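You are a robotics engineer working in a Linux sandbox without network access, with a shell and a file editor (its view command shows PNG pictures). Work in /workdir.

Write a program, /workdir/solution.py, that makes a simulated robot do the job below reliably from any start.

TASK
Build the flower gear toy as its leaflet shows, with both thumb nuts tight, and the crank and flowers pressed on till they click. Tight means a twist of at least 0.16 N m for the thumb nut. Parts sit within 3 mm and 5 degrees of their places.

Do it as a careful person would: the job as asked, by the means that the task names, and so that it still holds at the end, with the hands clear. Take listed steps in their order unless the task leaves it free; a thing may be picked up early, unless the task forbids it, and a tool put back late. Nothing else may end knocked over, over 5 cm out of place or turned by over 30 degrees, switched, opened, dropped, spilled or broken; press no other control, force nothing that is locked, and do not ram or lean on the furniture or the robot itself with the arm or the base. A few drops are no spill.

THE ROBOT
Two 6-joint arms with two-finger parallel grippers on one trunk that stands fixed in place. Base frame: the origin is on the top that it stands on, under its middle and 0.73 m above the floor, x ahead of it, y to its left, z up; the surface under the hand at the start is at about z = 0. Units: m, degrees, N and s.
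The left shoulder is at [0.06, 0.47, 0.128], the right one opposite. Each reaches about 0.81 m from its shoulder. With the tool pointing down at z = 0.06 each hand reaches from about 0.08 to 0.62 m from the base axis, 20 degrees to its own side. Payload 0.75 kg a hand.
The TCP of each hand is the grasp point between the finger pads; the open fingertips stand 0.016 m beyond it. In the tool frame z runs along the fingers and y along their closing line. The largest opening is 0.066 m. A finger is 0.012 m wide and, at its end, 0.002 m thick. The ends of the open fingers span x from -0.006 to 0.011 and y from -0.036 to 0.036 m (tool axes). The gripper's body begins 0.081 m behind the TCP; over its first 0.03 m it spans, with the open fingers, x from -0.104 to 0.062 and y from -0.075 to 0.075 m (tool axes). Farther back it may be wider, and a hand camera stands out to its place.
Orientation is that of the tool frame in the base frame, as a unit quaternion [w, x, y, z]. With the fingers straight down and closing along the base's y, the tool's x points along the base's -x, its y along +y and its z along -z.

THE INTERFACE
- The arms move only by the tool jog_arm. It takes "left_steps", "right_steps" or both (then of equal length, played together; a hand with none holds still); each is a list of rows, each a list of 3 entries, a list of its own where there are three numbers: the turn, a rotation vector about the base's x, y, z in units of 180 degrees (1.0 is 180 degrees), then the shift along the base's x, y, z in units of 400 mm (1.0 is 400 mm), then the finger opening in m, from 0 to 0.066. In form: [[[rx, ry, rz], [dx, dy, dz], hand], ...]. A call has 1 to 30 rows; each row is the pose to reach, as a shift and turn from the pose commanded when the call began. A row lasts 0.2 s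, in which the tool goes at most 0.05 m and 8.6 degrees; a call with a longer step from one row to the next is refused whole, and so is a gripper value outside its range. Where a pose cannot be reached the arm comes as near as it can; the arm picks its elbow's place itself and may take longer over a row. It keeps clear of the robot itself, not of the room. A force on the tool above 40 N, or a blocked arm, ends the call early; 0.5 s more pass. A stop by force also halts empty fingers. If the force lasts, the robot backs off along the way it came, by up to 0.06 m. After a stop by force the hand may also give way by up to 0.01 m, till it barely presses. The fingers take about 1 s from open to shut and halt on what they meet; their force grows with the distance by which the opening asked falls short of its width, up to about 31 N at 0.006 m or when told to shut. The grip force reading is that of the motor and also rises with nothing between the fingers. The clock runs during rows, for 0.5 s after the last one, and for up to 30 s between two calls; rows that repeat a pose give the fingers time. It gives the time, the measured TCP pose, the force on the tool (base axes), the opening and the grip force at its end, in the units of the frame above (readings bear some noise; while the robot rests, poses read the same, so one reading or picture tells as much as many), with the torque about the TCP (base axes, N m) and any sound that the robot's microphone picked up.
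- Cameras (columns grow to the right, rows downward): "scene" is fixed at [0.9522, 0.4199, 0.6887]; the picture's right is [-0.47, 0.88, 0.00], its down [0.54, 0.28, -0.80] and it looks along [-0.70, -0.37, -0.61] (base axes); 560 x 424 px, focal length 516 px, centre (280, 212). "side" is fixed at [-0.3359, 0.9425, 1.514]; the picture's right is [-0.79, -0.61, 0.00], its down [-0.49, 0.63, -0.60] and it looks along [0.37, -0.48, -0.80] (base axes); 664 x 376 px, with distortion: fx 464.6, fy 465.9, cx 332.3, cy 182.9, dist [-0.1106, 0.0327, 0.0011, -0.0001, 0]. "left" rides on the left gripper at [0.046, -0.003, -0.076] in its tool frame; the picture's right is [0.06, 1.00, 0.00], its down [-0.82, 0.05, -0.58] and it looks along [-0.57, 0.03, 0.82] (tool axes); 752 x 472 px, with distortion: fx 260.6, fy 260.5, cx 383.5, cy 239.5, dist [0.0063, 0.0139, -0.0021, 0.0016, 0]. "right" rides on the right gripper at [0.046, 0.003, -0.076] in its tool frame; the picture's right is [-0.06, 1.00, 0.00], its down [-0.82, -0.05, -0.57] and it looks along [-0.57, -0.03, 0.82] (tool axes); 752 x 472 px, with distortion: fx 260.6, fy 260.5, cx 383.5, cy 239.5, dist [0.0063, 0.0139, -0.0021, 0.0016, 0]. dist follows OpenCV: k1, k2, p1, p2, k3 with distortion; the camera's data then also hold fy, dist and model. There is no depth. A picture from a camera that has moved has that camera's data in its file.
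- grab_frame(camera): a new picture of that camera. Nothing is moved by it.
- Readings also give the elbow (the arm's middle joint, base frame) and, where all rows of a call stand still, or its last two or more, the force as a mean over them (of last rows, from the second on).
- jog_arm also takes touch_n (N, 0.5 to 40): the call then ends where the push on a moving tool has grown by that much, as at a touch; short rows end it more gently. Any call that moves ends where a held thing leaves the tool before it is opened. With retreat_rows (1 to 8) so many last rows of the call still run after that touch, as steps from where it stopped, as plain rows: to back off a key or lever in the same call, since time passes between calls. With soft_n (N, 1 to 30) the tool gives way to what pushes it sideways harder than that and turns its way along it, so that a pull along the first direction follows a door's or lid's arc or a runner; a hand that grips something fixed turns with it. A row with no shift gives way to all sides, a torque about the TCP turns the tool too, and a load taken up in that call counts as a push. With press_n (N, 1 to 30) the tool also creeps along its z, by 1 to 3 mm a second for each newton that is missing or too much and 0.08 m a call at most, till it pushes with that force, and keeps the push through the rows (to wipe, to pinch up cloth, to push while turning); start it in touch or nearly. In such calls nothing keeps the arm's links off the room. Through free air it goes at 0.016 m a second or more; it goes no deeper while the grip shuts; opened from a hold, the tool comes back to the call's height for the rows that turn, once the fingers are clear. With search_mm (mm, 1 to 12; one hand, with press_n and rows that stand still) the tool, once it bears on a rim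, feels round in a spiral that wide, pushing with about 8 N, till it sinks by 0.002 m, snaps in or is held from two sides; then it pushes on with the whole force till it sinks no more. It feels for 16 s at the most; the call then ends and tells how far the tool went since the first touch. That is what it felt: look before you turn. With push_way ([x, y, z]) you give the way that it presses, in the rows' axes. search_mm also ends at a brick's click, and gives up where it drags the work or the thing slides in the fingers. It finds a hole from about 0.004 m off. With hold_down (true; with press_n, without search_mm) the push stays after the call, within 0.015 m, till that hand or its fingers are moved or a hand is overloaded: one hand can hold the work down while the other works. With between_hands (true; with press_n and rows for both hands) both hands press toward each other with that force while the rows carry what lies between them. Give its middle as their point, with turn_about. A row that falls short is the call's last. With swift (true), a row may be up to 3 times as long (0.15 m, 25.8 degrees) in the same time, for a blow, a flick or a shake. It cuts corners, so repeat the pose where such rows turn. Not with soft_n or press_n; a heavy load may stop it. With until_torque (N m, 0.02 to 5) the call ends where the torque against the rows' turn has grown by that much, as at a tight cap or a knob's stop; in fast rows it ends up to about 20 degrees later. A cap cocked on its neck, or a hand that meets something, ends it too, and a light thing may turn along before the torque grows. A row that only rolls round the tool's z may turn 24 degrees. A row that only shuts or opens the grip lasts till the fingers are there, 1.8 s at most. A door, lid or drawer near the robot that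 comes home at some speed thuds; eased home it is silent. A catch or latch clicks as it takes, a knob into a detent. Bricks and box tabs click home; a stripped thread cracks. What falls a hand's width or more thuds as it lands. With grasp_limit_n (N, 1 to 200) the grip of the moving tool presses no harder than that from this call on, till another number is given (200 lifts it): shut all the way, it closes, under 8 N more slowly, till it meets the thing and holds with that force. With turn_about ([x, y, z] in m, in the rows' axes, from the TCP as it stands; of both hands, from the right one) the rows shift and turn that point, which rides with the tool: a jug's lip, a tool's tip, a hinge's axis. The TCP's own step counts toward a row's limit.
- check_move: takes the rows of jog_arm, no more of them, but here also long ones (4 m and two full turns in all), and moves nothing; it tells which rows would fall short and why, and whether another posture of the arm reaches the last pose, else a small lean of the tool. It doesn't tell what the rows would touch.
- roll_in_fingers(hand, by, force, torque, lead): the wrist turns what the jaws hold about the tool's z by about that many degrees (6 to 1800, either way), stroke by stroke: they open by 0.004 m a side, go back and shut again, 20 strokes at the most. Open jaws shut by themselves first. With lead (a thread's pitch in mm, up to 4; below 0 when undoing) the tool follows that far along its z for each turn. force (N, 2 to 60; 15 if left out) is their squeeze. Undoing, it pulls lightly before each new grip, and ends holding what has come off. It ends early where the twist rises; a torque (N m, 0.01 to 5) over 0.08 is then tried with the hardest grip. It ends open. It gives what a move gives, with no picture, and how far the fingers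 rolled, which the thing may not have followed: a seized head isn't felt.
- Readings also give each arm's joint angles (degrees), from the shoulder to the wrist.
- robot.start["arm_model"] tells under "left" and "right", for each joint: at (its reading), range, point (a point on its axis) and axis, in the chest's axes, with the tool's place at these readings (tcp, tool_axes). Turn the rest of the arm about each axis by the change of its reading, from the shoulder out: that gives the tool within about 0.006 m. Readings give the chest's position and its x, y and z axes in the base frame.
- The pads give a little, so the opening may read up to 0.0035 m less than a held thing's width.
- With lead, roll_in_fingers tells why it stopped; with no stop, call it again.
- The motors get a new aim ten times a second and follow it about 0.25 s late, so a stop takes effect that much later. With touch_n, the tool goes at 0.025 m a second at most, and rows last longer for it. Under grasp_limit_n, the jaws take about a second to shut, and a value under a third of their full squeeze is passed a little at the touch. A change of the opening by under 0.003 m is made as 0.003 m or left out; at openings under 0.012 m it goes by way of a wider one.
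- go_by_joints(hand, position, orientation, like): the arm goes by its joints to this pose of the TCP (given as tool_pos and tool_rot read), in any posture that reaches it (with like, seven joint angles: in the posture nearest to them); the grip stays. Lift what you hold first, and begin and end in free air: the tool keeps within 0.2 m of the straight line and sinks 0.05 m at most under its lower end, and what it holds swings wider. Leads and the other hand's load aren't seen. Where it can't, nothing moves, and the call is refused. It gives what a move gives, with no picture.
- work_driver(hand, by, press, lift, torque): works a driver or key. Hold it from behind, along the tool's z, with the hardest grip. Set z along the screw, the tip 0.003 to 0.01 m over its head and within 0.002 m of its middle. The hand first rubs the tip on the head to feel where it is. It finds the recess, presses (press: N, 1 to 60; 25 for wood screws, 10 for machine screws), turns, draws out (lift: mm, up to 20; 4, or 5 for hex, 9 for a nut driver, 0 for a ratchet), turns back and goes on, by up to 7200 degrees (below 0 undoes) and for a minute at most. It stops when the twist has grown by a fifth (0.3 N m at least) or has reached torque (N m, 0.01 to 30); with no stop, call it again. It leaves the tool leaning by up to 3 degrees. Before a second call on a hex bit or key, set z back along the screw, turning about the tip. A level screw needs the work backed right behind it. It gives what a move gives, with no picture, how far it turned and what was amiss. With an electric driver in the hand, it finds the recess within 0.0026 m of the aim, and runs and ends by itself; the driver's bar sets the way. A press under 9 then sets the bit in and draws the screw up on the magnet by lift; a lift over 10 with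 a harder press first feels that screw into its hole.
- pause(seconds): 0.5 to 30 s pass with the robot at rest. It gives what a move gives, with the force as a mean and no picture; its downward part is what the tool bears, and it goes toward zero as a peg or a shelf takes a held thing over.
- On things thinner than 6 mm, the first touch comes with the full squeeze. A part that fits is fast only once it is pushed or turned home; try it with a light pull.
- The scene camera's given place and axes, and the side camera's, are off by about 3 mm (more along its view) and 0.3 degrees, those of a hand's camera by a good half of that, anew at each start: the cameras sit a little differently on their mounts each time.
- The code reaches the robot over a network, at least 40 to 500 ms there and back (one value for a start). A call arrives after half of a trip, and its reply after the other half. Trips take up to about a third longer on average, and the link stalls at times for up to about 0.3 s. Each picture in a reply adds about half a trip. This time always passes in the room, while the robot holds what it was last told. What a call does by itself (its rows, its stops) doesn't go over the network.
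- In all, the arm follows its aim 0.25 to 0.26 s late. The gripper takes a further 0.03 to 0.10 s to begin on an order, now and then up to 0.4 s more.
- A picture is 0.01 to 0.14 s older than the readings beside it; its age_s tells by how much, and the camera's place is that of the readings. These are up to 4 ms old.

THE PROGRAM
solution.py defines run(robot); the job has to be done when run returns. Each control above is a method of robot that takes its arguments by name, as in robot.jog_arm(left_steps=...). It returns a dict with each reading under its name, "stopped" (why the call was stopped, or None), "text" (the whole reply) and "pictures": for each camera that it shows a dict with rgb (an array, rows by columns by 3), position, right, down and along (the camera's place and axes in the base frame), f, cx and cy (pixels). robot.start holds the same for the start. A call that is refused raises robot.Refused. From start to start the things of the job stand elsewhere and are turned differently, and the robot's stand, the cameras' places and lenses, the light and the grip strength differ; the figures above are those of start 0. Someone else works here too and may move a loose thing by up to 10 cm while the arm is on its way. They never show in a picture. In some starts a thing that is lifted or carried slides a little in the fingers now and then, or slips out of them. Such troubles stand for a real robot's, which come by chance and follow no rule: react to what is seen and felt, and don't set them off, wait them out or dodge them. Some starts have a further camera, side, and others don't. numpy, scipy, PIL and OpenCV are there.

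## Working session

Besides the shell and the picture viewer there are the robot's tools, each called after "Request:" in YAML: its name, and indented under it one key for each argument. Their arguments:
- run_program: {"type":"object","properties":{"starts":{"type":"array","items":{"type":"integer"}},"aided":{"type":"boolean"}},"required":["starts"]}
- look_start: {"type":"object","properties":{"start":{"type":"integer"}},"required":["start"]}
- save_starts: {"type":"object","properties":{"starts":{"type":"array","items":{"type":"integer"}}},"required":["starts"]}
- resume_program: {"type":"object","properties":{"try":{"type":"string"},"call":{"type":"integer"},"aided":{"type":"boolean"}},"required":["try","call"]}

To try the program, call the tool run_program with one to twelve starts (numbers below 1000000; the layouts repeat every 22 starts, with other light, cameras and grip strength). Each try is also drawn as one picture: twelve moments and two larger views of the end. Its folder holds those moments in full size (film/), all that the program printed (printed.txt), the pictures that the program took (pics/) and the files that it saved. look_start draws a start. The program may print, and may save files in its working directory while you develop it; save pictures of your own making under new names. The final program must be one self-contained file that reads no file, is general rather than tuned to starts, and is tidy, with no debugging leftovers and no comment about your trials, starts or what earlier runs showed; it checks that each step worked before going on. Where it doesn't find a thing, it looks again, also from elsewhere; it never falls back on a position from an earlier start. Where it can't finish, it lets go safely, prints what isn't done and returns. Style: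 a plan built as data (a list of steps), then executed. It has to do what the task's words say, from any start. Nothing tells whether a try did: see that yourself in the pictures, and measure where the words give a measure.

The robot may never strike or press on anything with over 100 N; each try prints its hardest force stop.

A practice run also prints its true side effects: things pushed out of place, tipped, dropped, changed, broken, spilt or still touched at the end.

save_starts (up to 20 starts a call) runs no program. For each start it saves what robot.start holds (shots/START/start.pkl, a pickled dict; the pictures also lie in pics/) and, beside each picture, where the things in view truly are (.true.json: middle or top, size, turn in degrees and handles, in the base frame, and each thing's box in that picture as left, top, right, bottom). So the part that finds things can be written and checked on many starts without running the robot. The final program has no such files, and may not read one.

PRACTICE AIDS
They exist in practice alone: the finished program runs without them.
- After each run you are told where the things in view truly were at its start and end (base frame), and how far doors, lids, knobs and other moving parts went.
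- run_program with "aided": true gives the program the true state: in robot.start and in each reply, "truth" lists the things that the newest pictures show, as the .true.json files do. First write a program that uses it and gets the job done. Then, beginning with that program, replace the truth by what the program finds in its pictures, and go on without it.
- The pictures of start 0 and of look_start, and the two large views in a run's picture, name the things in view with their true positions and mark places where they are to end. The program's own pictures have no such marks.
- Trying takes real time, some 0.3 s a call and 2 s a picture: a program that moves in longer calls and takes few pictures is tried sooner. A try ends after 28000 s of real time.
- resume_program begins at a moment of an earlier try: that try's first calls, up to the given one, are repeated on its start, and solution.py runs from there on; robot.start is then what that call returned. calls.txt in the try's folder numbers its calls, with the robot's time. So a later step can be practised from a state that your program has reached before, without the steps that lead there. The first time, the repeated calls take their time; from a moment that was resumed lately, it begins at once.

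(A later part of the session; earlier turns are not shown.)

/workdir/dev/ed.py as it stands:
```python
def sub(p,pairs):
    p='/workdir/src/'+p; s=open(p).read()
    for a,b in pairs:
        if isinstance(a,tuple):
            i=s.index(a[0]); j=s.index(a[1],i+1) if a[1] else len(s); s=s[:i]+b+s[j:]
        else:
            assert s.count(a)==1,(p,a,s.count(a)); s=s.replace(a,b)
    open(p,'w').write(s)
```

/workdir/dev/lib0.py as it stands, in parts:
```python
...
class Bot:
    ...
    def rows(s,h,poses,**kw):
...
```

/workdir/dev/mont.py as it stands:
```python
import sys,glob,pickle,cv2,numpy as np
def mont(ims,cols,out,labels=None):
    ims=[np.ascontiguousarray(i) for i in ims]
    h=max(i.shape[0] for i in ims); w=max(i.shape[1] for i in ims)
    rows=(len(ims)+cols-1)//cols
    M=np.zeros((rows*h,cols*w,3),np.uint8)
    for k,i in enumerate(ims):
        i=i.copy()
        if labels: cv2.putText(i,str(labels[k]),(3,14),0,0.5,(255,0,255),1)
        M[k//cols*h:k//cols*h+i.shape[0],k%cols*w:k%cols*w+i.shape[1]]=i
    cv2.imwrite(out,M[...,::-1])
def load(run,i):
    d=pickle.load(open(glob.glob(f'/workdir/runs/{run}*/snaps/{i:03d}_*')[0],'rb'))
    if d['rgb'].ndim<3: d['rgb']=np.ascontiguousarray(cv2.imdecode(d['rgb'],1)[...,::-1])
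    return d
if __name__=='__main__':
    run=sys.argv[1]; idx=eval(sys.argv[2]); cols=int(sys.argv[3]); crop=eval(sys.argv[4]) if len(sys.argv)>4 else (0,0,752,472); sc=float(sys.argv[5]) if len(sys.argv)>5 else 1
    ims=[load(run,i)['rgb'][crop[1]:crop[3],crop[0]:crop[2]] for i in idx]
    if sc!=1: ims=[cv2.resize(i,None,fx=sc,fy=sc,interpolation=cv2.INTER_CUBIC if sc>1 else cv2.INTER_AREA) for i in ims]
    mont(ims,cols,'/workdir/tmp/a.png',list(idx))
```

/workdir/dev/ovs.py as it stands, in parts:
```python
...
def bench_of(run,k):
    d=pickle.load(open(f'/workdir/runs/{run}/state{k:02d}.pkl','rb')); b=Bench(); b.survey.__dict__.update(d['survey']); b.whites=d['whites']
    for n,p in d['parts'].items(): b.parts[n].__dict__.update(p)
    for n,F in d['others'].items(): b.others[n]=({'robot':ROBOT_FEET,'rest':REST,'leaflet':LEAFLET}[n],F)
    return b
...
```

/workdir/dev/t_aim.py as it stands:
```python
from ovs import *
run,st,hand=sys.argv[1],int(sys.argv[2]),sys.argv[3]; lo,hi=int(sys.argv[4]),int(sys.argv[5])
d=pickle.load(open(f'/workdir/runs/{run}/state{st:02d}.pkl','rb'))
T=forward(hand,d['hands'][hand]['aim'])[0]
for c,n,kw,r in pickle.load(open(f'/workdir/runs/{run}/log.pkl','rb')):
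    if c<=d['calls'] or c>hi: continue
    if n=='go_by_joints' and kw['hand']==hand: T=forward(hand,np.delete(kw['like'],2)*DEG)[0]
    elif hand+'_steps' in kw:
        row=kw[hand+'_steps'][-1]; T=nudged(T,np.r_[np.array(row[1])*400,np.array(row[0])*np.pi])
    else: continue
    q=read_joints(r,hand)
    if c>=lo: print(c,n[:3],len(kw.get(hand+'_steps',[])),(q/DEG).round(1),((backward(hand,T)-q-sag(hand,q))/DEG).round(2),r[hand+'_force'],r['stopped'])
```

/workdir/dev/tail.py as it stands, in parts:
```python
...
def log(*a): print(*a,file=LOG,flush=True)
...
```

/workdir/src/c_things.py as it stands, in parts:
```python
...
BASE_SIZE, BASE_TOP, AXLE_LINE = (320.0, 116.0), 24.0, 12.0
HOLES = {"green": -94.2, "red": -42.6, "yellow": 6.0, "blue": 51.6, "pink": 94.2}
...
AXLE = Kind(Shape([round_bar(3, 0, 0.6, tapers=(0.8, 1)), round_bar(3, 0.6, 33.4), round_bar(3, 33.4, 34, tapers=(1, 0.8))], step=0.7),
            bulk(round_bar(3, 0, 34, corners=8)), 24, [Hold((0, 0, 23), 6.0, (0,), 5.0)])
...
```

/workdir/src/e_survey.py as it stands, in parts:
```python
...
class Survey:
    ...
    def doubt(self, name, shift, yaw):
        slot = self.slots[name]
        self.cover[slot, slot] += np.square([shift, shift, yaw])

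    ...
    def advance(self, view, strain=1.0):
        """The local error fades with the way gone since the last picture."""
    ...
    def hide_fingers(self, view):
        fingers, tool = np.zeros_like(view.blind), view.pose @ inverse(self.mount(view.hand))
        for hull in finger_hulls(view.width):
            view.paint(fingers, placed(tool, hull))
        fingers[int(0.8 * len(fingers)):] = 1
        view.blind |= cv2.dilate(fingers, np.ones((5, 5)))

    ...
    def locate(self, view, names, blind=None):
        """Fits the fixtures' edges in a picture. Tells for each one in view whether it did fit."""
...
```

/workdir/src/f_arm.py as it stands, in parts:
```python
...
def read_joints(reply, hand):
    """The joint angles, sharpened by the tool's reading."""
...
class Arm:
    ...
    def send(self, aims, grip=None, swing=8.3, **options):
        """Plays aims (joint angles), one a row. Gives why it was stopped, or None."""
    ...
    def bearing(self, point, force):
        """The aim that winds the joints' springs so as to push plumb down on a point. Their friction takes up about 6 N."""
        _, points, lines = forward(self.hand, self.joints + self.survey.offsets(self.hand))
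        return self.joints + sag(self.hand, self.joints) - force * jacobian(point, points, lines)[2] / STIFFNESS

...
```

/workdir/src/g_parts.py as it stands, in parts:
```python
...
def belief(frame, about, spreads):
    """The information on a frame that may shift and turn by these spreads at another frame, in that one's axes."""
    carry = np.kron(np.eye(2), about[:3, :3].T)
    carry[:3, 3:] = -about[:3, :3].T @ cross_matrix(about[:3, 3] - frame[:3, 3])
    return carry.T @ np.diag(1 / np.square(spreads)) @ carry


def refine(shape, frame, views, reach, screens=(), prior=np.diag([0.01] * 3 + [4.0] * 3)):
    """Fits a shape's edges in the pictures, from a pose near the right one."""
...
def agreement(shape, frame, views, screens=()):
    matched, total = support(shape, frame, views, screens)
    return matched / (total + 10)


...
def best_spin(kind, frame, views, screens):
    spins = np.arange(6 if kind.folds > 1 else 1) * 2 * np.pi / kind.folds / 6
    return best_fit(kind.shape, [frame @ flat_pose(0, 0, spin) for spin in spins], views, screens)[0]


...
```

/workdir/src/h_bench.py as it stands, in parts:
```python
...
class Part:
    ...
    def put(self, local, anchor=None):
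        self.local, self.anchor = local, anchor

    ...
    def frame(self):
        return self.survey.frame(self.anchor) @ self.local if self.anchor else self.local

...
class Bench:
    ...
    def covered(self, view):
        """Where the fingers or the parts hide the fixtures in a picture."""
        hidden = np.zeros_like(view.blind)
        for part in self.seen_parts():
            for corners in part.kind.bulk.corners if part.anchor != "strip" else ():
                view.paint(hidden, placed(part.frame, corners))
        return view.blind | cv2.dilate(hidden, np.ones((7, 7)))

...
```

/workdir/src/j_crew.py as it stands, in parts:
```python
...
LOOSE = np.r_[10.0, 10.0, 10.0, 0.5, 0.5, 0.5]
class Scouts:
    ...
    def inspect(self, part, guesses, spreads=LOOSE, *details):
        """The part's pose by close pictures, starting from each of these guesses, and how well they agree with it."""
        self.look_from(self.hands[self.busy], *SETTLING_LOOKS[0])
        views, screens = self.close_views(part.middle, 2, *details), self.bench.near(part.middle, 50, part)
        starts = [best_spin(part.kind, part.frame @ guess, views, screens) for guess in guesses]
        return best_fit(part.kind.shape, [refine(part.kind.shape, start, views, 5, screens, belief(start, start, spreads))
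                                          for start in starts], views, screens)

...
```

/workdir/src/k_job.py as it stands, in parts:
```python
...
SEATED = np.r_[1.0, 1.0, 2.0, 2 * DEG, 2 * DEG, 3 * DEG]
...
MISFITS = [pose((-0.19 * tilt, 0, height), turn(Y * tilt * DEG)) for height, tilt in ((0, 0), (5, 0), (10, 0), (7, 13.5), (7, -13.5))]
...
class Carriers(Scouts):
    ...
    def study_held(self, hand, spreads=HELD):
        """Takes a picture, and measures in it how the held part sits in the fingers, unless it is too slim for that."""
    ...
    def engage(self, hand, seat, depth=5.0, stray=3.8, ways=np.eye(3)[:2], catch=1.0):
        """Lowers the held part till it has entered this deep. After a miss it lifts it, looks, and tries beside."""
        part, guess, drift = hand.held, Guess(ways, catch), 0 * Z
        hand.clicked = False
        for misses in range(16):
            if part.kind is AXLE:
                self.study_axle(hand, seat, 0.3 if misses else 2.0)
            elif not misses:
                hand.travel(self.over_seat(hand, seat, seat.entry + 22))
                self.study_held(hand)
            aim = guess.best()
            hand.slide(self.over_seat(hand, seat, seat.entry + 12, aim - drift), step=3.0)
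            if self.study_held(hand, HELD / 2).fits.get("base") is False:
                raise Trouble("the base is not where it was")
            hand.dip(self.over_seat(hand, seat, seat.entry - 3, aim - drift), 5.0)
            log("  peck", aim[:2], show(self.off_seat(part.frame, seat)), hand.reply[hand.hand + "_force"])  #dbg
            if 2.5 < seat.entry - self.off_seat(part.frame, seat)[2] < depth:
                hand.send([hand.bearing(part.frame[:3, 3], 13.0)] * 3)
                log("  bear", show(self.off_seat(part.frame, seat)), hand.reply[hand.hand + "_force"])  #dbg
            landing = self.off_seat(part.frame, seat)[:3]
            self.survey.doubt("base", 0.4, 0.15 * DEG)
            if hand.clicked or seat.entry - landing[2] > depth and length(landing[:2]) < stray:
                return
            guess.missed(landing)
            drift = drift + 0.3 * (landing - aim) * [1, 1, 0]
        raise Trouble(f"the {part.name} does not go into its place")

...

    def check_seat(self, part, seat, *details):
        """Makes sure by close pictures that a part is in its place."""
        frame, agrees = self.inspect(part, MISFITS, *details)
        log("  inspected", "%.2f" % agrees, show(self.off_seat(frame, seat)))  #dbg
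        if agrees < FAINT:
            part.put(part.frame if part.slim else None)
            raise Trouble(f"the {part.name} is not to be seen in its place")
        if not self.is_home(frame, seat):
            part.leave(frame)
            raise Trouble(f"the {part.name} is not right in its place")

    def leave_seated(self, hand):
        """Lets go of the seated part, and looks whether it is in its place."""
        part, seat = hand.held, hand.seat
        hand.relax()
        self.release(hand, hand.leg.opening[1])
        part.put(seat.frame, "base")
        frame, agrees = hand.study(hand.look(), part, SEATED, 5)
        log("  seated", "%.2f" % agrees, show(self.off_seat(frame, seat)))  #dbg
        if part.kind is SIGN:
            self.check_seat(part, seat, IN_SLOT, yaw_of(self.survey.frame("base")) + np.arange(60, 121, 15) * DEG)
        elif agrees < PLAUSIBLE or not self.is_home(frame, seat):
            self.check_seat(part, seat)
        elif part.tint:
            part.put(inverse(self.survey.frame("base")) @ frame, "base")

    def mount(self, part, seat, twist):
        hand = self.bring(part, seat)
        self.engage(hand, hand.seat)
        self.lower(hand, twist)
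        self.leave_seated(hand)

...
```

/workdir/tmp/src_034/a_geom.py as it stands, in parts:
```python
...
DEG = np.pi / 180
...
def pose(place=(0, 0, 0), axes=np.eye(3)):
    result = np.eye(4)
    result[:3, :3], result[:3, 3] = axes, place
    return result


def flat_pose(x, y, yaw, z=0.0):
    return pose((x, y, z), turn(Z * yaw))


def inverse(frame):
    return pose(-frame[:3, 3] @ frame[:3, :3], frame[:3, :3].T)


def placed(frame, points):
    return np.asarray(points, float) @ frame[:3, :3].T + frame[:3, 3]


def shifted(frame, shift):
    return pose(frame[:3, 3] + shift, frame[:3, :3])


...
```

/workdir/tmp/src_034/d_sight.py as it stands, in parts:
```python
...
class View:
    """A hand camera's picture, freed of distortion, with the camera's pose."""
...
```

View /workdir/tmp/a.png

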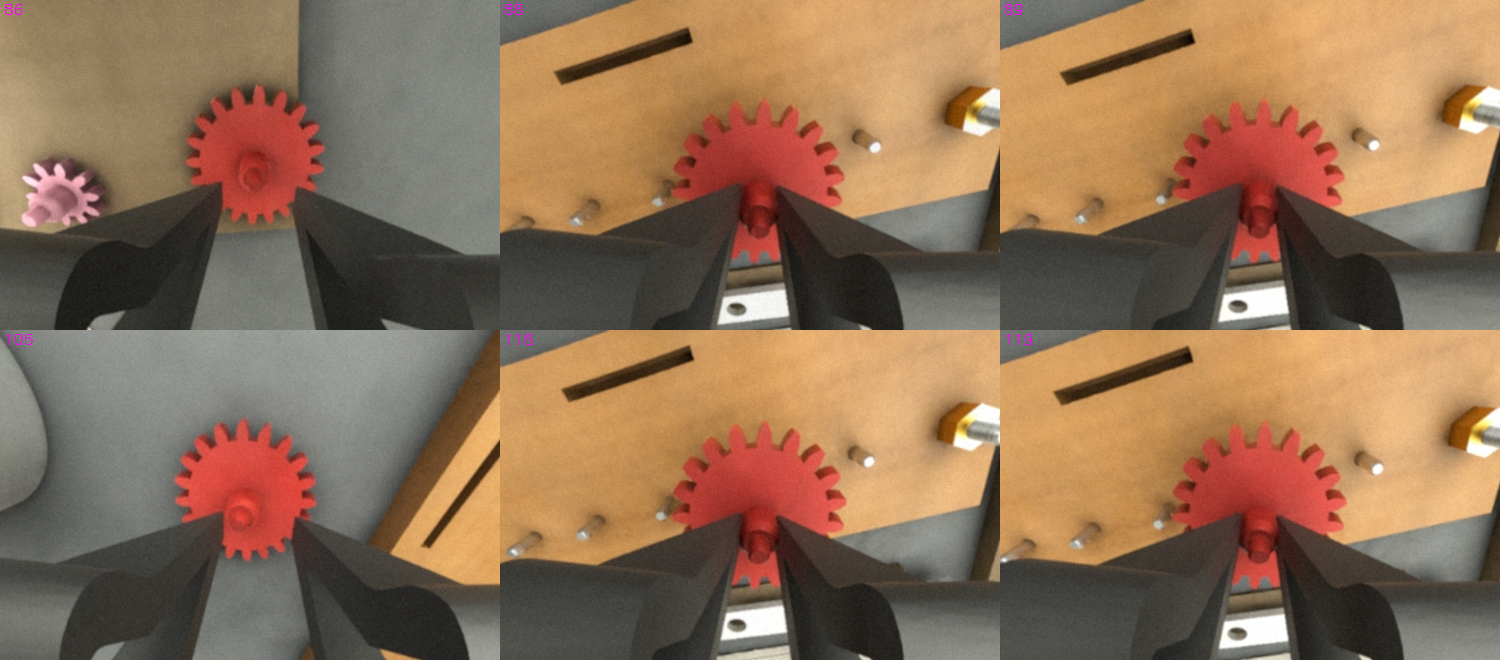

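```bash
cd /workdir && awk '/STEP 17 /,/STEP 18 /' runs/036_start59/log.txt | grep -v "look" | cut -c1-130 | head -64; echo; awk '/STEP 18 /,/STEP 19 /' runs/036_start61/log.txt | grep -v "look" | cut -c1-150 | head -70
```

```text
STEP 17 fit_cap ['pink flower', 'pink'] call 677 t 1280.8 real 2142 cpu 58
  plan 24.5 3 legs, checks 163
 leg right hold 14.8 from [ 131.79 -298.9    22.06] tilt45 yaw117 to [ 315.78 -329.68   32.35] tilt45 yaw-30 (27.8, 22.8)
  before 0.80 [-0.68  0.45  1.71  0.   -1.29  0.13]
  grasp [ 0.31  2.3   0.41 -0.06  0.49 -0.25] width 13.0 14.8
  slid? 0.39
  held 0.40 [-3.85  0.17 -0.67  0.43  9.9  -2.17]
  laid at 0.9535851900399663 [-1.5, -0.2, 7.6]
  lies 0.69 [ 0.02 -1.75  2.75 -1.62  1.49  0.91]
  plan 18.1 1 legs, checks 7
 leg right hold 33.4 from [ 312.85 -335.62   34.34] tilt49 yaw-29 to [268.23 -58.52  49.6 ] tilt40 yaw153 (46.4, 41.4)
  before 0.62 [ 2.47 -1.82 -0.5  -0.3   0.58 -0.96]
  grasp [-0.36 -2.55  1.96  0.65  0.44 -0.04] width 31.0 33.4
  held 0.66 [-2.16 -0.38  1.62 -4.06 -1.03 -6.19]
  held 0.71 [-0.2   0.1   0.26 -0.78 -0.36 -0.64]
  peck [-0. -0.] [-0.57 -0.61  7.35  0.52  0.41 -0.16] [4.8, 1.6, 13.7]
  held 0.73 [-0.01  0.06  0.09 -0.36  0.04 -0.2 ]
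  peck [0.3 0.3] [-1.1   0.31  7.14  0.38  0.45 -0.24] [2.6, -1.2, 13.8]
  held 0.73 [-0.01  0.05 -0.06 -0.28 -0.12 -0.19]
  peck [0.6 0.3] [-1.9   0.11  7.35  0.43  0.62  0.07] [-5.7, -7.7, 13.2]
  held 0.72 [ 0.01  0.03 -0.03 -0.16 -0.02 -0.13]
  peck [0.6 0.3] [-0.22 -0.34  7.41  0.52  0.53  0.  ] [-5.2, -8.0, 13.3]
  held 0.72 [ 0.01  0.01 -0.05 -0.11 -0.08 -0.12]
  peck [0.6 0.3] [-0.3  -0.38  7.36  0.24  0.67 -0.09] [-4.7, -7.9, 13.5]
  held 0.71 [-0.01  0.04  0.02 -0.05 -0.01  0.01]
  peck [0.6 0.6] [ 0.54  0.3   7.49  0.48  0.44 -0.28] [2.6, -0.8, 13.8]
  held 0.72 [-0.02  0.    0.11 -0.05  0.07 -0.  ]
  peck [0.9 0.6] [ 1.46  0.04  7.58  0.3   0.12 -0.24] [0.1, -2.3, 13.1]
  held 0.72 [-0.04 -0.01  0.01 -0.05 -0.14 -0.12]
  peck [-0.   1.5] [ 0.78  2.1   7.67  0.51  0.53 -0.23] [0.2, -1.8, 14.0]
  held 0.73 [ 0.04 -0.   -0.01 -0.01  0.11 -0.  ]
  peck [ 0.6 -1.5] [ 0.75 -0.78  7.63  0.54  0.16 -0.05] [-2.1, -4.0, 11.5]
  held 0.73 [-0.03 -0.    0.01 -0.05 -0.08 -0.12]
  peck [-0.3  1.2] [ 0.    1.04  7.62  0.4   0.41 -0.21] [-2.5, -3.8, 11.3]
  held 0.73 [ 0.01 -0.01 -0.07  0.   -0.1  -0.12]
  peck [-0.  -1.8] [ 0.02 -2.64  7.58  0.43  0.5  -0.05] [-4.3, -7.3, 12.7]
  held 0.73 [-0.04 -0.01  0.11  0.02  0.01  0.06]
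  peck [-0.9  1.5] [-1.43  1.54  7.5   0.37  0.37  0.01] [-4.0, -5.5, 10.5]
  held 0.73 [-0.02 -0.    0.02  0.02  0.02 -0.12]
  peck [ 1.5 -1.2] [ 1.23 -1.23  7.63  0.33  0.2  -0.17] [0.5, -2.3, 11.9]
  held 0.75 [ 0.   -0.02 -0.04  0.02 -0.09 -0.01]
  peck [-1.5 -1.5] [-0.96 -1.02  7.85  0.63  0.26 -0.18] [3.1, -0.3, 12.6]
  held 0.72 [ 0.02 -0.02 -0.1   0.03 -0.03 -0.09]
  peck [1.8 0.9] [ 2.41 -0.02  7.73  0.17 -0.01 -0.19] [-0.5, -2.3, 8.9]
  held 0.73 [-0.02  0.    0.09 -0.01  0.03  0.01]
  peck [0.9 1.5] [ 0.72  1.66  7.77  0.41  0.31 -0.19] [0.0, -4.4, 13.0]
TROUBLE fit_cap ('pink flower', 'pink') call 745 the pink flower does not go into its place 
  held 0.75 [ 0.19 -0.01 -0.33 -0.18  0.02 -0.17]
  laid at -0.9622830874933221 [-2.0, -12.1, 4.6]
  lies 0.15 [ 0.24  0.89 -0.42  0.99 -0.01  4.6 ]
spot [133.12 188.26   6.19] 0.53 pink flower (array([134.02, 188.32,  10.43]), 1)
  plan 5.0 1 legs, checks 4
 leg left hold 30.5 from [134.12 188.41  -0.22] tilt9 yaw-59 to [268.41 -58.36  49.6 ] tilt9 yaw-41 (43.5, 38.5)
  before 0.78 [-0.98  0.01  1.85 -1.04  0.59 -0.05]
  grasp [ 0.42  0.63  0.52  0.06  0.05 -0.14] width 31.7 30.5
  held 0.64 [-0.18  0.05  0.82  0.17  0.02  0.07]
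  held 0.61 [ 0.11  0.01  0.04 -0.01  0.24 -0.09]
  peck [-0. -0.] [ 0.56 -1.48  8.49 -0.33 -0.24 -0.16] [0.9, -2.0, 14.1]
  held 0.61 [-0.09 -0.01  0.06  0.07  0.    0.03]
  peck [-0.   0.3] [-0.18  2.48  2.35  0.08  0.05  0.24] [-1.8, 4.8, 1.1]
  press False [268.75 -56.56  75.46] [2.5, -6.3, 9.3] 31.7
   >> 793 jog_arm heard: snap
  press True [268.33 -56.63  74.42] [5.2, -13.3, 12.9] 31.7
  pressed [-1.17  2.72  0.34  0.03  0.29  0.13]

STEP 18 fit_cap ['crank', 'green'] call 516 t 1001.0 real 1740 cpu 39
  plan 10.7 1 legs, checks 91
 leg right hold 19.0 from [ 334.34 -226.35   25.2 ] tilt21 yaw100 to [ 262.94 -306.44   42.96] tilt21 yaw10 (25.0, 27.0)
  before 0.66 [-0.63 -0.05 -0.13 -0.09 -0.62 -0.24]
  grasp [-1.22  0.96 -0.62 -0.11 -0.1  -0.26] width 17.7 19.0
  base again {'base': True, 'flower board': True}
  held 0.60 [-0.49 -0.2  -0.6   1.44  0.45  1.3 ]
  laid at -1.8063124649098867 [-2.4, -0.8, 4.9]
  lies 0.24 [ 1.56 -0.97  1.24 -1.69  3.96 -4.38]
spot [ 277.76 -304.81   31.62] 0.65 crank (array([ 275.11, -310.13,   33.12]), 82)
  plan 17.3 1 legs, checks 18
 leg right hold 11.0 from [ 256.72 -313.37   36.84] tilt42 yaw9 to [292.66  79.93  49.6 ] tilt40 yaw13 (24.0, 19.0)
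  before 0.69 [ 0.01 -0.05 -0.56 -0.09 -0.36 -0.01]
  grasp [-0.19 -0.6   1.33  0.27  0.7   0.03] width 9.1 11.0
  held 0.61 [-1.55 -0.52 -1.25 -0.4   0.5  -0.79]
  held 0.60 [ 0.   -0.01 -0.03 -0.02  0.1  -0.03]
  peck [-0. -0.] [ 0.63  1.99  7.63  0.15 -0.53  0.46] [-0.5, -4.0, 7.6]
  held 0.62 [ 0.02  0.02 -0.06 -0.12  0.19  0.08]
  peck [-0. -0.] [ 0.58  0.7   7.72  0.22 -0.26  0.23] [-1.6, -2.8, 8.8]
  held 0.62 [ 0.02  0.01 -0.12  0.01  0.14  0.03]
  peck [-0.3 -0.3] [-0.28  0.33  7.78  0.26 -0.39  0.34] [-1.1, -3.3, 8.3]
  held 0.61 [ 0.01 -0.05 -0.03 -0.01  0.2  -0.08]
  peck [-0.  -0.6] [-0.38 -0.63  7.55  0.1  -0.37  0.19] [-4.5, -12.1, 8.5]
  held 0.60 [ 0.02 -0.03 -0.1   0.08  0.2  -0.05]
  peck [ 0.6 -0.6] [ 0.84 -0.81  7.65  0.45 -0.1   0.07] [-2.2, -3.1, 8.9]
  held 0.59 [ 0.01 -0.01 -0.04  0.07  0.06 -0.02]
  peck [-0.9 -0. ] [-1.24  0.82  7.53  0.25 -0.57  0.39] [-1.0, -1.8, 9.3]
  held 0.60 [ 0.    0.06  0.05 -0.15 -0.09  0.15]
  peck [-0.6 -0.9] [-1.74  0.14  7.37  0.33 -0.17  0.4 ] [-3.2, -9.9, 7.8]
  held 0.63 [ 0.04 -0.12 -0.27 -0.06  0.35 -0.25]
  peck [ 0.9 -0.3] [ 1.42 -0.36  7.68  0.3  -0.28  0.11] [-1.9, -8.9, 7.7]
  held 0.62 [ 0.01  0.08 -0.11 -0.21  0.33  0.26]
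  peck [-0.6 -1.2] [ 0.48 -1.15  5.44  0.17 -0.16  0.23] [-0.5, -4.1, 4.6]
  bear [ 1.51 -1.81  4.23  0.23  0.03 -0.39] [0.3, -2.6, 6.3]
  pressed [ 1.51 -1.81  4.23  0.23  0.03 -0.39]
  seated 0.17 [ 0.32  0.86 -1.43  0.42 -0.62 -1.98]
  inspected 0.25 [-1.16 -0.78 -4.19 -7.59  3.01 -2.22]
TROUBLE fit_cap ('crank', 'green') call 578 the crank is not right in its place 
  base again {'base': True, 'flower board': True}
  plan 4.2 1 legs, checks 2
 leg left hold 11.0 from [291.15  76.68  45.41] tilt8 yaw-48 to [292.96  78.83  49.6 ] tilt0 yaw-16 (24.0, 19.0)
  base again {'base': True, 'gear board': True}
  before 0.16 [ 0.38  0.42 -0.03 -0.49 -0.29 -3.76]
TROUBLE fit_cap ('crank', 'green') call 599 the crank is not where it was 
spot [326.  90.  30.] 0.62 crank (array([331.82,  92.24,  40.51]), 54)
  plan 9.5 1 legs, checks 22
 leg left hold 11.0 from [313.6   92.79  35.01] tilt34 yaw178 to [292.65  77.05  49.6 ] tilt19 yaw-16 (24.0, 19.0)
  before 0.77 [ 0.2  -0.24 -0.39 -0.96 -0.06 -0.16]
  grasp [-0.13 -0.75 -0.9   0.04  0.03  0.2 ] width 9.5 11.0
  held 0.72 [-1.06 -0.3  -0.52 -0.21 -2.77  0.64]
  held 0.76 [-0.    0.05  0.07 -0.07  0.06 -0.13]
  peck [-0. -0.] [-1.88  0.56  1.19  0.48  0.74 -0.29] [0.5, -2.2, 3.0]
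  pressed [-1.88  0.56  1.19  0.48  0.74 -0.29]
  seated 0.73 [ 0.28  0.66  0.39  0.4  -0.67 -0.1 ]
  tip left tilt5 yaw-14 4.687997072128821 0.2045521518884258
  tips [ 0.5  -0.11  0.92 -0.13 -0.18  0.14]
  press False [299.59  75.83  84.59] [0.6, -1.4, 9.8] 0.0
  press False [299.5   76.02  84.52] [-0.4, 0.3, 14.3] 0.0
  press False [299.15  76.23  84.38] [-1.7, 2.9, 16.2] 0.0
   >> 641 jog_arm heard: snap
  press True [299.06  75.86  83.32] [2.6, -4.6, 23.8] 0.0
  tips [-0.15  0.24 -0.02  0.11 -0.04  0.12]
STEP 19 fit_sign [] call 643 t 1239.2 real 2104 cpu 52
```

```bash
cd /workdir && awk '/STEP 17 /,/STEP 18 /' runs/036_start59/log.txt | grep "look" | cut -c1-60 | tr '\n' ';' | cut -c1-1800; echo; cd dev; cat > t_bias.py <<'E'
from ovs import *
run,st,name,tname=sys.argv[1:5]; idx=eval(sys.argv[5]); lead=eval(sys.argv[6]); colour=sys.argv[7]
b=bench_of(run,int(st)); p=b.parts[name]
def look(i):
    d=load(run,i); S=b.survey; v=View(d['cam'],d,read_joints(d['read'],d['cam']),d['read'][d['cam']+'_width']*1000); S.advance(v); S.hide_fingers(v); v.fits=S.locate(v,sorted(S.known),b.covered(v)); return v,d
p.put(None)
for i in lead: look(i)
out=[]
for i in idx:
    d=load(run,i); T={t['name']:t for t in d['truth']}; t=T[tname]
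    B=b.survey.frame('base'); c=np.array(t['centre'])*1000
    G=flat_pose(0,0,t['yaw']*DEG); G[:3,3]=c-p.kind.shape.middle; p.put(G)
    b.survey.doubt('base',0.4,0.15*DEG); v,d=look(i)
    B=b.survey.frame('base'); tb=T['gear toy base']
    seat=placed(B,(HOLES[colour],AXLE_LINE,0))
    TB=flat_pose(tb['centre'][0]*1000,tb['centre'][1]*1000,tb['yaw']*DEG); tseat=placed(TB,(HOLES[colour],AXLE_LINE,0))
    if f'{colour} hub gear'!=tname: tseat=np.array(T[f'{colour} hub gear']['centre'])*1000
    G=shifted(G,(seat-tseat)*[1,1,0]); tool=v.pose@inverse(b.survey.mount(v.hand))
    G=best_spin(p.kind,G,[v],[]); F=refine(p.kind.shape,G,[v],6,[],belief(G,G,np.r_[2,2,1.5,2*DEG,2*DEG,5*DEG]))
    e=(placed(F,p.kind.shape.middle)-seat-(c-tseat))[:2]; out.append(e)
    print(i,'%.2f'%agreement(p.kind.shape,F,[v]),'believed',(placed(F,p.kind.shape.middle)-seat)[:2],'true',(c-tseat)[:2],'dz %.1f'%(placed(F,p.kind.shape.middle)[2]-c[2]),B[:2,3],tb['centre'][:2],v.shares.get('base'))
print(np.mean(out,0))
E
python3 t_bias.py 036_start59 6 "red gear" "red hub gear" "range(88,104)" "[86,87]" red
```

```text
  look 193 {'flower': True} 3.1;  look 194 {'flower': True} 1.9;  look 195 {'flower': True} 2.7;  look 196 {'flower': True} 8.5;  look 197 {'base': True, 'gear b': True} 1.4;  look 198 {'base': True, 'gear b': True} 1.8;  look 199 {'base': True, 'gear b': True} 1.9;  look 200 {'base': True, 'gear b': True} 1.4;  look 201 {'base': True, 'gear b': True} 0.7;  look 202 {'base': True, 'gear b': True} 1.6;  look 203 {'base': True, 'gear b': True} 1.2;  look 204 {'base': True, 'gear b': True} 1.1;  look 205 {'base': True, 'gear b': True} 0.9;  look 206 {'base': True, 'gear b': True} 0.7;  look 207 {'base': True, 'gear b': True} 0.9;  look 208 {'base': True, 'gear b': True} 1.0;  look 209 {'base':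 True, 'gear b': True} 1.1;  look 210 {'base': True, 'gear b': True} 1.0;  look 211 {'base': True, 'gear b': True} 0.9;  look 212 {'base': True, 'gear b': True} 0.8;  look 213 {'base': True, 'gear b': True} 1.2;  look 214 {'base': True, 'gear b': True} 5.8;  look 215 {'base': True, 'gear b': True} 0.4;  look 216 {'gear b': True} 1.2;  look 217 {'base': True, 'flower': True, 'gear b': True} 13;  look 218 {'base': True, 'gear b': True} 9.7;  look 219 {'base': True, 'flower': True, 'gear b': True} 1.;  look 220 {'gear b': True} 1.1;  look 221 {'base': True, 'gear b': True} 1.2;  look 222 {'base': True, 'flower': True, 'gear b': True} 2.;  look 223 {'base': True, 'gear b': True} 2.1;  look 224 {'base': True, 'gear b': True} 1.1;  look 225 {'gear b': True} 5.4;  look 226 {'base': True, 'gear b': True} 3.8;  look 227 {'base': True, 'gear b': True} 2.2;  look 228 {'base': True, 'flower': True} 11.6;  look 229 {'base': True, 'flower': True} 4.7;  look 230 {'base': True, 'flower': True} 2.2;  look 231 {'base': True, 'flower': True} 2.0;

88 0.65 believed [0.21 0.76] true [-0.25  0.2 ] dz 0.8 [274.34  35.17] [0.273, 0.035] 0.967948717948718
89 0.68 believed [0.03 0.27] true [-0.25  0.2 ] dz -0.6 [274.45  35.46] [0.273, 0.035] 0.9811320754716981
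90 0.68 believed [-0.48  1.05] true [-1.25  1.2 ] dz 0.3 [274.51  35.29] [0.273, 0.035] 0.9873417721518988
91 0.69 believed [-1.59  1.68] true [-2.25  1.2 ] dz 0.5 [274.59  35.33] [0.273, 0.035] 0.9642857142857143
92 0.67 believed [-0.61  1.66] true [-1.25  1.2 ] dz 0.0 [274.76  35.27] [0.273, 0.035] 0.9873417721518988
93 0.68 believed [-1.25  1.36] true [-2.25  1.2 ] dz 0.1 [274.58  35.24] [0.273, 0.035] 0.9873417721518988
94 0.69 believed [-3.1   0.75] true [-3.25  0.2 ] dz 0.3 [274.65  35.23] [0.273, 0.035] 0.9819277108433735
95 0.70 believed [0.72 0.7 ] true [-0.25  0.2 ] dz -0.3 [274.78  35.3 ] [0.273, 0.035] 0.9876543209876543
96 0.70 believed [-2.07  1.67] true [-2.25  1.2 ] dz 0.2 [274.58  35.27] [0.273, 0.035] 0.9877300613496932
97 0.67 believed [-1.19  0.99] true [-2.25  0.2 ] dz 0.4 [274.77  35.24] [0.273, 0.035] 0.9874213836477987
98 0.68 believed [0.28 2.33] true [-0.25  2.2 ] dz 0.1 [274.63  35.23] [0.273, 0.035] 0.9877300613496932
99 0.69 believed [-1.44  0.1 ] true [-2.25  0.2 ] dz -0.5 [274.74  35.22] [0.273, 0.035] 0.9877300613496932
100 0.69 believed [-1.03  2.38] true [-1.25  2.2 ] dz -0.1 [274.59  35.28] [0.273, 0.035] 0.9938271604938271
101 0.68 believed [-1.07  0.16] true [-1.25  0.2 ] dz 0.4 [274.58  35.22] [0.273, 0.035] 0.9875776397515528
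102 0.70 believed [0.78 2.04] true [-0.25  1.2 ] dz 0.4 [274.7   35.24] [0.273, 0.035] 0.9875
103 0.69 believed [-2.13  4.17] true [-2.25  4.2 ] dz -0.2 [274.71  35.23] [0.273, 0.035] 0.9939393939393939
[0.57 0.31]
```

```bash
cd /workdir/dev; python3 t_bias.py 036_start59 17 "pink flower" "pink flower" "range(198,214,2)" "[193,194,195,196,197]" pink;  python3 mont.py 036_start59 "[199,205]" 2 "(0,0,752,400)" 1.0
```

```text
198 0.75 believed [-1.44 -1.4 ] true [ 0. -3.] dz -0.8 [250.06  34.52] [0.248, 0.034] 0.9907407407407407
200 0.74 believed [ 0.06 -2.64] true [ 2. -4.] dz -1.3 [249.93  34.66] [0.248, 0.034] 0.981651376146789
202 0.72 believed [ 1.07 -2.15] true [ 2. -3.] dz -0.9 [249.94  34.57] [0.248, 0.034] 0.9636363636363636
204 0.72 believed [ 2.2  -0.72] true [ 4. -2.] dz -0.9 [250.15  34.61] [0.248, 0.034] 0.990990990990991
206 0.73 believed [ 0.21 -2.53] true [ 2. -4.] dz -1.4 [250.15  34.62] [0.248, 0.034] 0.9724770642201835
208 0.73 believed [ 0.55 -3.4 ] true [ 2. -5.] dz -1.0 [249.96  34.67] [0.248, 0.034] 1.0
210 0.73 believed [ 1.86 -1.79] true [ 4. -3.] dz -1.1 [250.14  34.67] [0.248, 0.034] 1.0
212 0.72 believed [ 2.05 -0.71] true [ 4. -2.] dz -0.8 [250.02  34.62] [0.248, 0.034] 1.0
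[-1.68  1.33]
```

View /workdir/tmp/a.png

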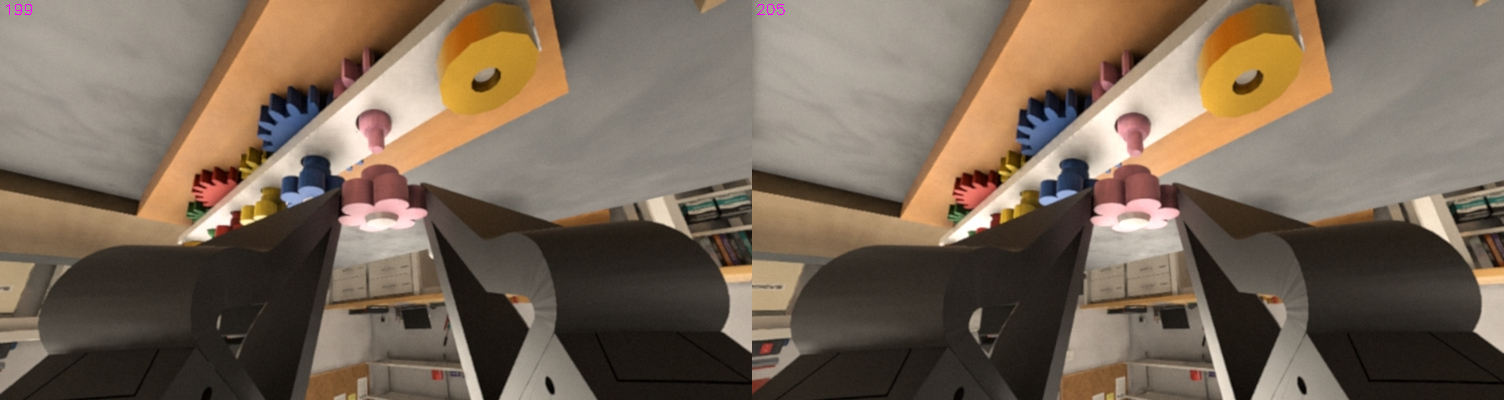

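```bash
cd /workdir/dev && python3 - <<'E'
from ed import sub
sub('k_job.py',[('''                hand.send([hand.bearing(part.frame[:3, 3], 13.0)] * 3)
''','''                hand.send([hand.bearing(part.frame[:3, 3], 13.0)] * 3)
                self.study_held(hand)
'''),
('''    def check_seat(self, part, seat, *details):
        """Makes sure by close pictures that a part is in its place."""
        frame, agrees = self.inspect(part, MISFITS, *details)
''','''    def check_seat(self, part, seat, *details):
        """Makes sure by close pictures that a part is in its place."""
        frame, agrees = self.inspect(part, MISFITS[:3] if part.kind is AXLE else MISFITS, *details)
'''),
('''            self.check_seat(part, seat)
        elif part.tint:''','''            self.check_seat(part, seat, SEATED * [0.3, 0.3, 1, 0.3, 0.3, 1] if part.kind is AXLE else LOOSE)
        elif part.tint:''')])
E
cd ..; python3 dev/build.py resume=037_start62:99:13 && python3 -c "
import pickle;print(pickle.load(open('runs/037_start62/state99.pkl','rb'))['calls'])"; tail -3 runs/037_start62/calls.txt
```

```text
2227 lines
914
916 1711.5 s jog_arm
917 1712.3 s jog_arm
918 1715.5 s jog_arm
```

Request:
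resume_program:
  try: "037_start62"
  call: 914
  aided: true

```text
start 62: the program ran to its end; ended at 2293 s after 331 calls; force stops 0; side effects: none; picture: runs/038_start62/film.png
truly, at the start (base frame, m): gear toy base middle [0.275, -0.012, 0.027], turned -92.0 degrees; green hub gear middle [0.288, 0.223, 0.034], turned 176.0 degrees; red hub gear middle [0.418, 0.364, 0.034], turned 86.0 degrees; yellow hub gear middle [0.281, 0.335, 0.034], turned 7.0 degrees; blue hub gear middle [0.38, 0.215, 0.034], turned -39.0 degrees; pink hub gear middle [0.385, 0.29, 0.034], turned -22.0 degrees; bridge strip middle [0.401, -0.042, 0.018], turned -84.0 degrees; gift sign middle [0.23, -0.417, 0.026], turned -90.0 degrees; green crank middle [0.408, -0.293, 0.025], turned -22.0 degrees; red flower middle [0.18, -0.392, 0.016], turned -93.0 degrees; yellow flower middle [0.323, -0.273, 0.028], turned 93.0 degrees; blue flower middle [0.274, -0.373, 0.028], turned 30.0 degrees; pink flower middle [0.352, -0.219, 0.017], turned -176.0 degrees; thumb nut middle [0.237, -0.223, 0.013], turned 0.0 degrees; thumb nut middle [0.179, -0.362, 0.013], turned 81.0 degrees; flower board middle [0.305, -0.357, 0.012], turned -90.0 degrees
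truly, at the end (base frame, m): gear toy base middle [0.237, -0.04, 0.027], turned -89.0 degrees; green hub gear middle [0.248, 0.054, 0.041], turned -154.0 degrees; red hub gear middle [0.248, 0.002, 0.041], turned 90.0 degrees; yellow hub gear middle [0.249, -0.046, 0.041], turned 17.0 degrees; blue hub gear middle [0.249, -0.092, 0.041], turned -31.0 degrees; pink hub gear middle [0.25, -0.135, 0.041], turned -32.0 degrees; bridge strip middle [0.249, -0.04, 0.041], turned -89.0 degrees; gift sign middle [0.193, -0.041, 0.031], turned -90.0 degrees; green crank middle [0.248, 0.06, 0.068], turned 88.0 degrees; red flower middle [0.248, 0.002, 0.06], turned 119.0 degrees; yellow flower middle [0.249, -0.046, 0.06], turned 76.0 degrees; blue flower middle [0.249, -0.092, 0.06], turned 16.0 degrees; pink flower middle [0.25, -0.135, 0.06], turned -14.0 degrees; thumb nut middle [0.247, 0.1, 0.051], turned 156.0 degrees; thumb nut middle [0.251, -0.18, 0.051], turned -35.0 degrees; flower board middle [0.304, -0.358, 0.012], turned -91.0 degrees
```

```bash
cd /workdir/dev && cat > t_drift.py <<'E'
from ovs import *
import glob,re
for run in sys.argv[1:]:
    txt=open(f'/workdir/runs/{run}/log.txt').read().split('\n'); step=None; prev=None; rows={}
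    for l in txt:
        if l.startswith('STEP'): step=' '.join(l.split()[1:4])
        m=re.match(r'\s+look (\d+)',l)
        if m:
            d=pickle.load(open(glob.glob(f'/workdir/runs/{run}/snaps/{int(m.group(1)):03d}_*')[0],'rb'))
            t=[t for t in d['truth'] or [] if 'toy base' in t['name']]
            if t:
                p=np.r_[np.array(t[0]['centre'][:2])*1000,t[0]['yaw']]
                if prev is not None and np.abs(p-prev).max()>0: rows.setdefault(step,[]).append(tuple((p-prev).round().astype(int).tolist()))
                prev=p
    print(run)
    for k,v in rows.items():
        if np.abs(np.sum(v,0)).max()>2: print('  ',k,np.sum(v,0),' '.join('%d,%d,%d'%x for x in v))
E
python3 t_drift.py 037_start62 038_start62 036_start59 036_start61 036_start63 036_start92 036_start60 034_start58 034_start57 034_start64 034_start77
```

```text
037_start62
   12 fit_nut ['right'] [-14 -18  -5] -1,-1,0 -2,-3,-1 -1,-1,0 -2,-3,-1 -2,-2,-1 -2,-2,-1 -1,-2,0 -2,-2,-1 -1,-1,0 0,-1,0
038_start62
   13 fit_nut ['left'] [-23  -9   7] -3,-1,0 -3,-1,1 -4,-2,2 -4,-2,1 -3,-1,1 -3,-2,1 -4,0,2 1,0,-1
036_start59
   1 fit_axle ['green'] [-2  6  1] -1,3,1 -1,3,0
   12 fit_nut ['right'] [-9 -7 -4] -1,-1,0 -2,-1,-1 -1,-1,-1 -1,-2,0 -1,-1,0 -1,0,-1 -1,0,0 -1,-1,-1
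   13 fit_nut ['left'] [-15   6   6] 0,1,1 -2,0,0 -3,1,1 -2,1,1 -2,0,1 -3,1,1 -2,1,1 -1,1,0
036_start61
   12 fit_nut ['right'] [-5  0 -2] -1,0,0 -1,0,-1 -2,0,0 0,0,-1 -1,0,0
   13 fit_nut ['left'] [-3  1  1] 1,0,0 -1,0,0 -1,1,1 -1,0,0 -1,0,0 0,0,1 0,0,-1
036_start63
   12 fit_nut ['right'] [-7 -6 -3] -1,-1,-1 -1,0,0 -1,-1,0 -1,-1,-1 -1,-1,0 -1,0,0 0,-1,-1 -1,0,0 0,-1,0
   13 fit_nut ['left'] [-3  5  2] -1,1,0 -1,1,1 0,1,0 -1,0,0 1,1,0 -1,1,1 -1,0,0 1,-1,-1 0,1,1
036_start92
   12 fit_nut ['right'] [-4 -1 -2] 0,-1,0 -1,0,0 0,0,-1 -1,0,0 -1,0,0 -1,1,0 0,-1,-1
   13 fit_nut ['left'] [-7  7  3] -1,0,0 -1,1,1 0,2,0 -1,0,0 0,2,0 -2,0,1 -1,1,0 -1,1,1 -1,0,0 1,0,0
036_start60
   13 fit_nut ['left'] [-9  2  3] -1,0,0 -1,1,1 -1,0,0 -2,0,0 -1,0,1 -1,0,0 -1,1,1 -1,0,0
034_start58
   13 fit_nut ['left'] [-5  1  1] -1,1,0 -3,0,1 -1,0,1 0,0,-1 0,0,1 -1,0,0 1,0,-1
   19 fit_sign [] [-1 -3  1] -1,-2,1 0,-1,0
034_start57
   12 fit_nut ['right'] [-5  0 -1] -1,0,0 -1,0,0 -1,0,-1 -1,0,0 -1,0,0
   13 fit_nut ['left'] [-6  6  2] 0,1,0 -1,0,0 1,1,0 -1,0,0 -1,1,1 -3,0,1 1,2,0 -2,0,0 0,1,0
034_start64
   13 fit_nut ['left'] [-8 16  3] -1,0,0 -1,2,0 -1,1,1 -1,2,0 -1,1,1 0,4,0 -1,1,0 0,4,0 -2,1,0 0,0,1
   19 fit_sign [] [-2 -5  0] -1,-1,0 -1,-4,0
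034_start77
   12 fit_nut ['right'] [-4  0 -1] 1,1,0 -1,0,0 -1,-1,0 -1,0,-1 -1,0,0 0,1,0 -1,-1,0
```

```bash
cd /workdir/dev && sed -i 's/(q\/DEG).round(1),/(q\/DEG).round(2),np.round(np.array(r[hand+"_tool_pos"])*1000,1),round(r[hand+"_width"]*1000),/' t_aim.py && python3 t_aim.py 038_start62 13 left 925 965 | cut -c1-170; grep -n -E "look|stroke|nut " ../runs/038_start62/log.txt | sed -n '10,40p' | cut -c1-90
```

```text
925 jog 5 [ 32.41 -18.4  116.48   2.61  82.71  32.4 ] [271.6 325.  189.9] 66 [-0.64  0.58 -0.73  0.1  -0.04 -0.16] [-5.4, 2.3, -1.8] None
927 jog 5 [ 23.96  -3.34 101.22   2.68  82.94  23.93] [363.9 324.8 190.4] 66 [-0.42  0.57 -0.58  0.06  0.33  0.14] [-6.4, 2.3, -4.5] None
929 jog 7 [  4.78 -21.92 119.62   2.72  83.15   4.73] [296.3 440.8 189. ] 66 [-0.71 -0.59  0.2  -0.05  0.54 -0.12] [5.8, -1.1, 0.5] None
931 jog 29 [  51.41   24.25   77.71   14.13   88.34 -129.76] [294.4  98.1 124.2] 66 [-0.24  0.85  0.26  0.3  -0.04 -0.21] [1.4, -1.8, 2.9] None
933 jog 21 [ 56.97   6.6  104.08   3.22  55.21  -3.26] [283.1 110.  119.7] 66 [-0.21 -0.01  1.02  0.12 -0.2   0.07] [-0.8, -1.0, 4.0] None
935 jog 22 [ 64.52  23.25  79.58  -9.75  87.28 126.61] [276.1  95.  119.6] 66 [-0.18  0.34  0.82 -0.05 -0.57  0.2 ] [-0.5, 1.0, 2.4] None
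937 jog 30 [ 75.93  34.8   68.15 -32.09 106.04 -45.19] [261.6  85.  126.8] 40 [-0.1   0.87  0.57 -0.17 -0.61  0.35] [0.7, -1.3, 3.2] None
938 jog 3 [ 75.92  37.45  71.84 -31.26 100.74 -41.67] [261.5  84.9  84.6] 40 [-0.08  0.83  0.68 -0.22 -0.58  0.57] [1.1, -1.8, 2.8] None
940 jog 9 [ 74.    36.03  78.65 -31.97  94.11 -40.57] [275.4 101.2  62.5] 40 [-0.34 -1.01  0.74 -0.24 -0.48  0.57] [3.1, -12.7, -2.6] None
941 jog 1 [ 74.    36.    78.69 -32.02  94.1  -40.27] [275.6 101.3  62.7] 25 [-0.33 -0.97  0.7  -0.19 -0.46  0.28] [1.4, -5.1, -0.5] None
942 jog 7 [ 73.97  34.8   76.53 -32.    97.21 -42.2 ] [275.6  99.7  83.6] 25 [-0.08 -1.4   0.35 -0.32 -0.33 -0.08] [0.0, -0.5, -6.1] None
943 jog 30 [ 56.18  15.27  89.93   2.63  75.55 104.86] [288.5 113.  123.5] 25 [-0.4   0.91 -0.03  0.21  0.21  0.1 ] [0.2, -1.2, 2.8] None
944 jog 2 [ 56.2   17.34  92.23   2.6   71.76 105.02] [289.1 112.3  96.6] 25 [-0.42  0.34  0.73  0.24 -0.55 -0.09] [0.9, -0.9, 3.6] None
946 jog 5 [55.36 18.23 93.37  4.28 69.47 98.01] [290.7 111.5  84.6] 25 [-0.37  0.2   0.76  0.2  -0.42 -0.02] [1.2, -1.8, 3.6] None
948 jog 11 [55.38 18.73 94.67  4.51 67.11 96.43] [290.6 110.5  74.5] 25 [-0.37  1.52  0.81  0.02 -0.45  0.07] [-2.7, 4.7, 17.6] None
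949 jog 6 [55.23 17.87 93.67  4.11 69.23 96.6 ] [291.7 112.8  85.7] 25 [-0.31 -0.93 -0.34  0.09  0.28  0.29] [-0.8, -0.3, -6.0] None
951 jog 12 [54.31 18.49 95.1   6.8  66.72 94.  ] [291.1 111.   74.9] 25 [-0.39  1.53  0.9  -0.02 -0.59 -0.04] [-2.9, 3.0, 15.9] None
952 jog 6 [54.25 18.04 93.72  6.39 69.12 94.3 ] [292.  112.3  84.9] 25 [-0.4  -1.3   0.1   0.01 -0.13  0.16] [0.3, -0.7, -6.2] None
954 jog 11 [53.58 18.45 95.27  8.17 66.55 92.59] [292.1 111.6  74.9] 25 [-0.33  1.47  0.96 -0.05 -0.61  0.02] [-3.7, 5.1, 15.6] None
955 jog 6 [53.58 17.57 93.94  7.7  68.95 93.03] [292.7 112.5  87.8] 25 [-0.4  -0.98  0.18  0.02 -0.16  0.16] [2.8, -4.0, -3.2] None
957 jog 13 [53.35 18.65 95.52  8.4  66.26 92.05] [292.7 112.5  72.4] 25 [-0.36  1.19  0.92  0.14 -0.47  0.07] [1.1, -1.0, 15.2] None
958 jog 21 [  53.48   19.07   95.77    8.64   65.97 -157.87] [290.8 112.2  68.1] 25 [-0.49  0.76  0.67 -0.1  -0.18 -0.13] [-1.5, 0.6, 6.7] None
959 jog 1 [  53.49   19.06   95.77    8.64   65.98 -157.97] [290.8 112.2  68.2] 25 [-0.    0.01  0.    0.   -0.01  0.1 ] [-1.4, 4.1, -1.7] None
960 jog 1 [  53.62   19.05   95.57    8.63   66.19 -157.89] [290.2 111.3  69.3] 43 [-0.13  0.03  0.21  0.01 -0.21  0.02] [-0.8, 3.0, -1.3] None
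961 jog 12 [ 53.77  19.07  95.64   8.62  65.9  104.65] [289.7 110.3  68.7] 43 [-0.28  0.    0.14  0.03  0.07  0.35] [-0.1, 0.3, -1.2] None
963 jog 4 [ 56.3   19.03  94.49   2.68  67.02 109.67] [290.2 109.3  72.9] 43 [-0.15 -0.01 -0.21 -0.18  0.29 -0.  ] [-2.8, 5.5, -3.4] None
964 jog 1 [ 56.45  19.03  94.53   2.66  66.81 109.52] [289.6 108.4  72.7] 25 [-0.15  0.   -0.04  0.02  0.21  0.14] [-0.4, 3.0, 0.5] None
965 jog 13 [  56.55   19.05   94.52    2.5    67.01 -157.36] [288.9 108.8  72.5] 25 [-0.26 -0.02 -0.04  0.18  0.   -0.64] [-1.2, 2.0, -0.4] None
12:  look 8 {'base': True, 'gear b': True} 2.7
13:  look 9 {'base': True, 'flower': True} 1.2
14:  look 10 {'base': True, 'gear b': True} 1.3
15:spot [290. 102.  54.] 0.72 left nut (array([286.62, 104.22,  56.31]), 44)
18:  look 11 {'base': True, 'gear b': True} 3.2
21:  look 12 {'base': True, 'gear b': True} 3.8
23:  look 13 {'base': True, 'gear b': True} 1.6
26:  look 14 {'base': True, 'gear b': True} 0.6
29:  look 15 {'base': True, 'gear b': True} 1.2
32:  look 16 {'base': True, 'gear b': True} 0.4
36:  look 17 {'base': True, 'gear b': True} 0.2
37:  nut 0.86 6.662500000000001 7.282024286384264
38:  stroke 157.364906868968 None -0.01 25.2
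39:  look 18 {'base': True, 'gear b': True} 3.3
40:  nut 0.87 6.371035026422568 6.3349947986926125
41:  stroke 157.58414945844515 None 0.03 25.2
42:  look 19 {'base': True, 'gear b': True} 4.3
43:  nut 0.88 5.423244279739677 5.424019721150238
44:  stroke 157.56301305645383 None 0.02 25.2
45:  look 20 {'base': True, 'gear b': True} 8.6
46:  nut 0.85 4.512342592481993 4.366758757503227
47:  stroke 157.5768826000458 None -0.02 25.2
48:  look 21 {'base': True, 'gear b': True} 8.5
49:  nut 0.80 3.4550334706975008 3.5559993663147225
50:  stroke 157.6775822198524 None 0.00 25.2
51:  look 22 {'base': True, 'gear b': True} 5.8
52:  nut 0.80 2.643924428051349 2.3289351401536322
53:  stroke 157.46722174015224 None -0.00 25.2
54:  look 23 {'base': True, 'gear b': True} 5.1
55:  nut 0.80 1.4175906202225335 1.3986038643819114
56:  stroke 147.50476039758195 None 0.14 25.2
```

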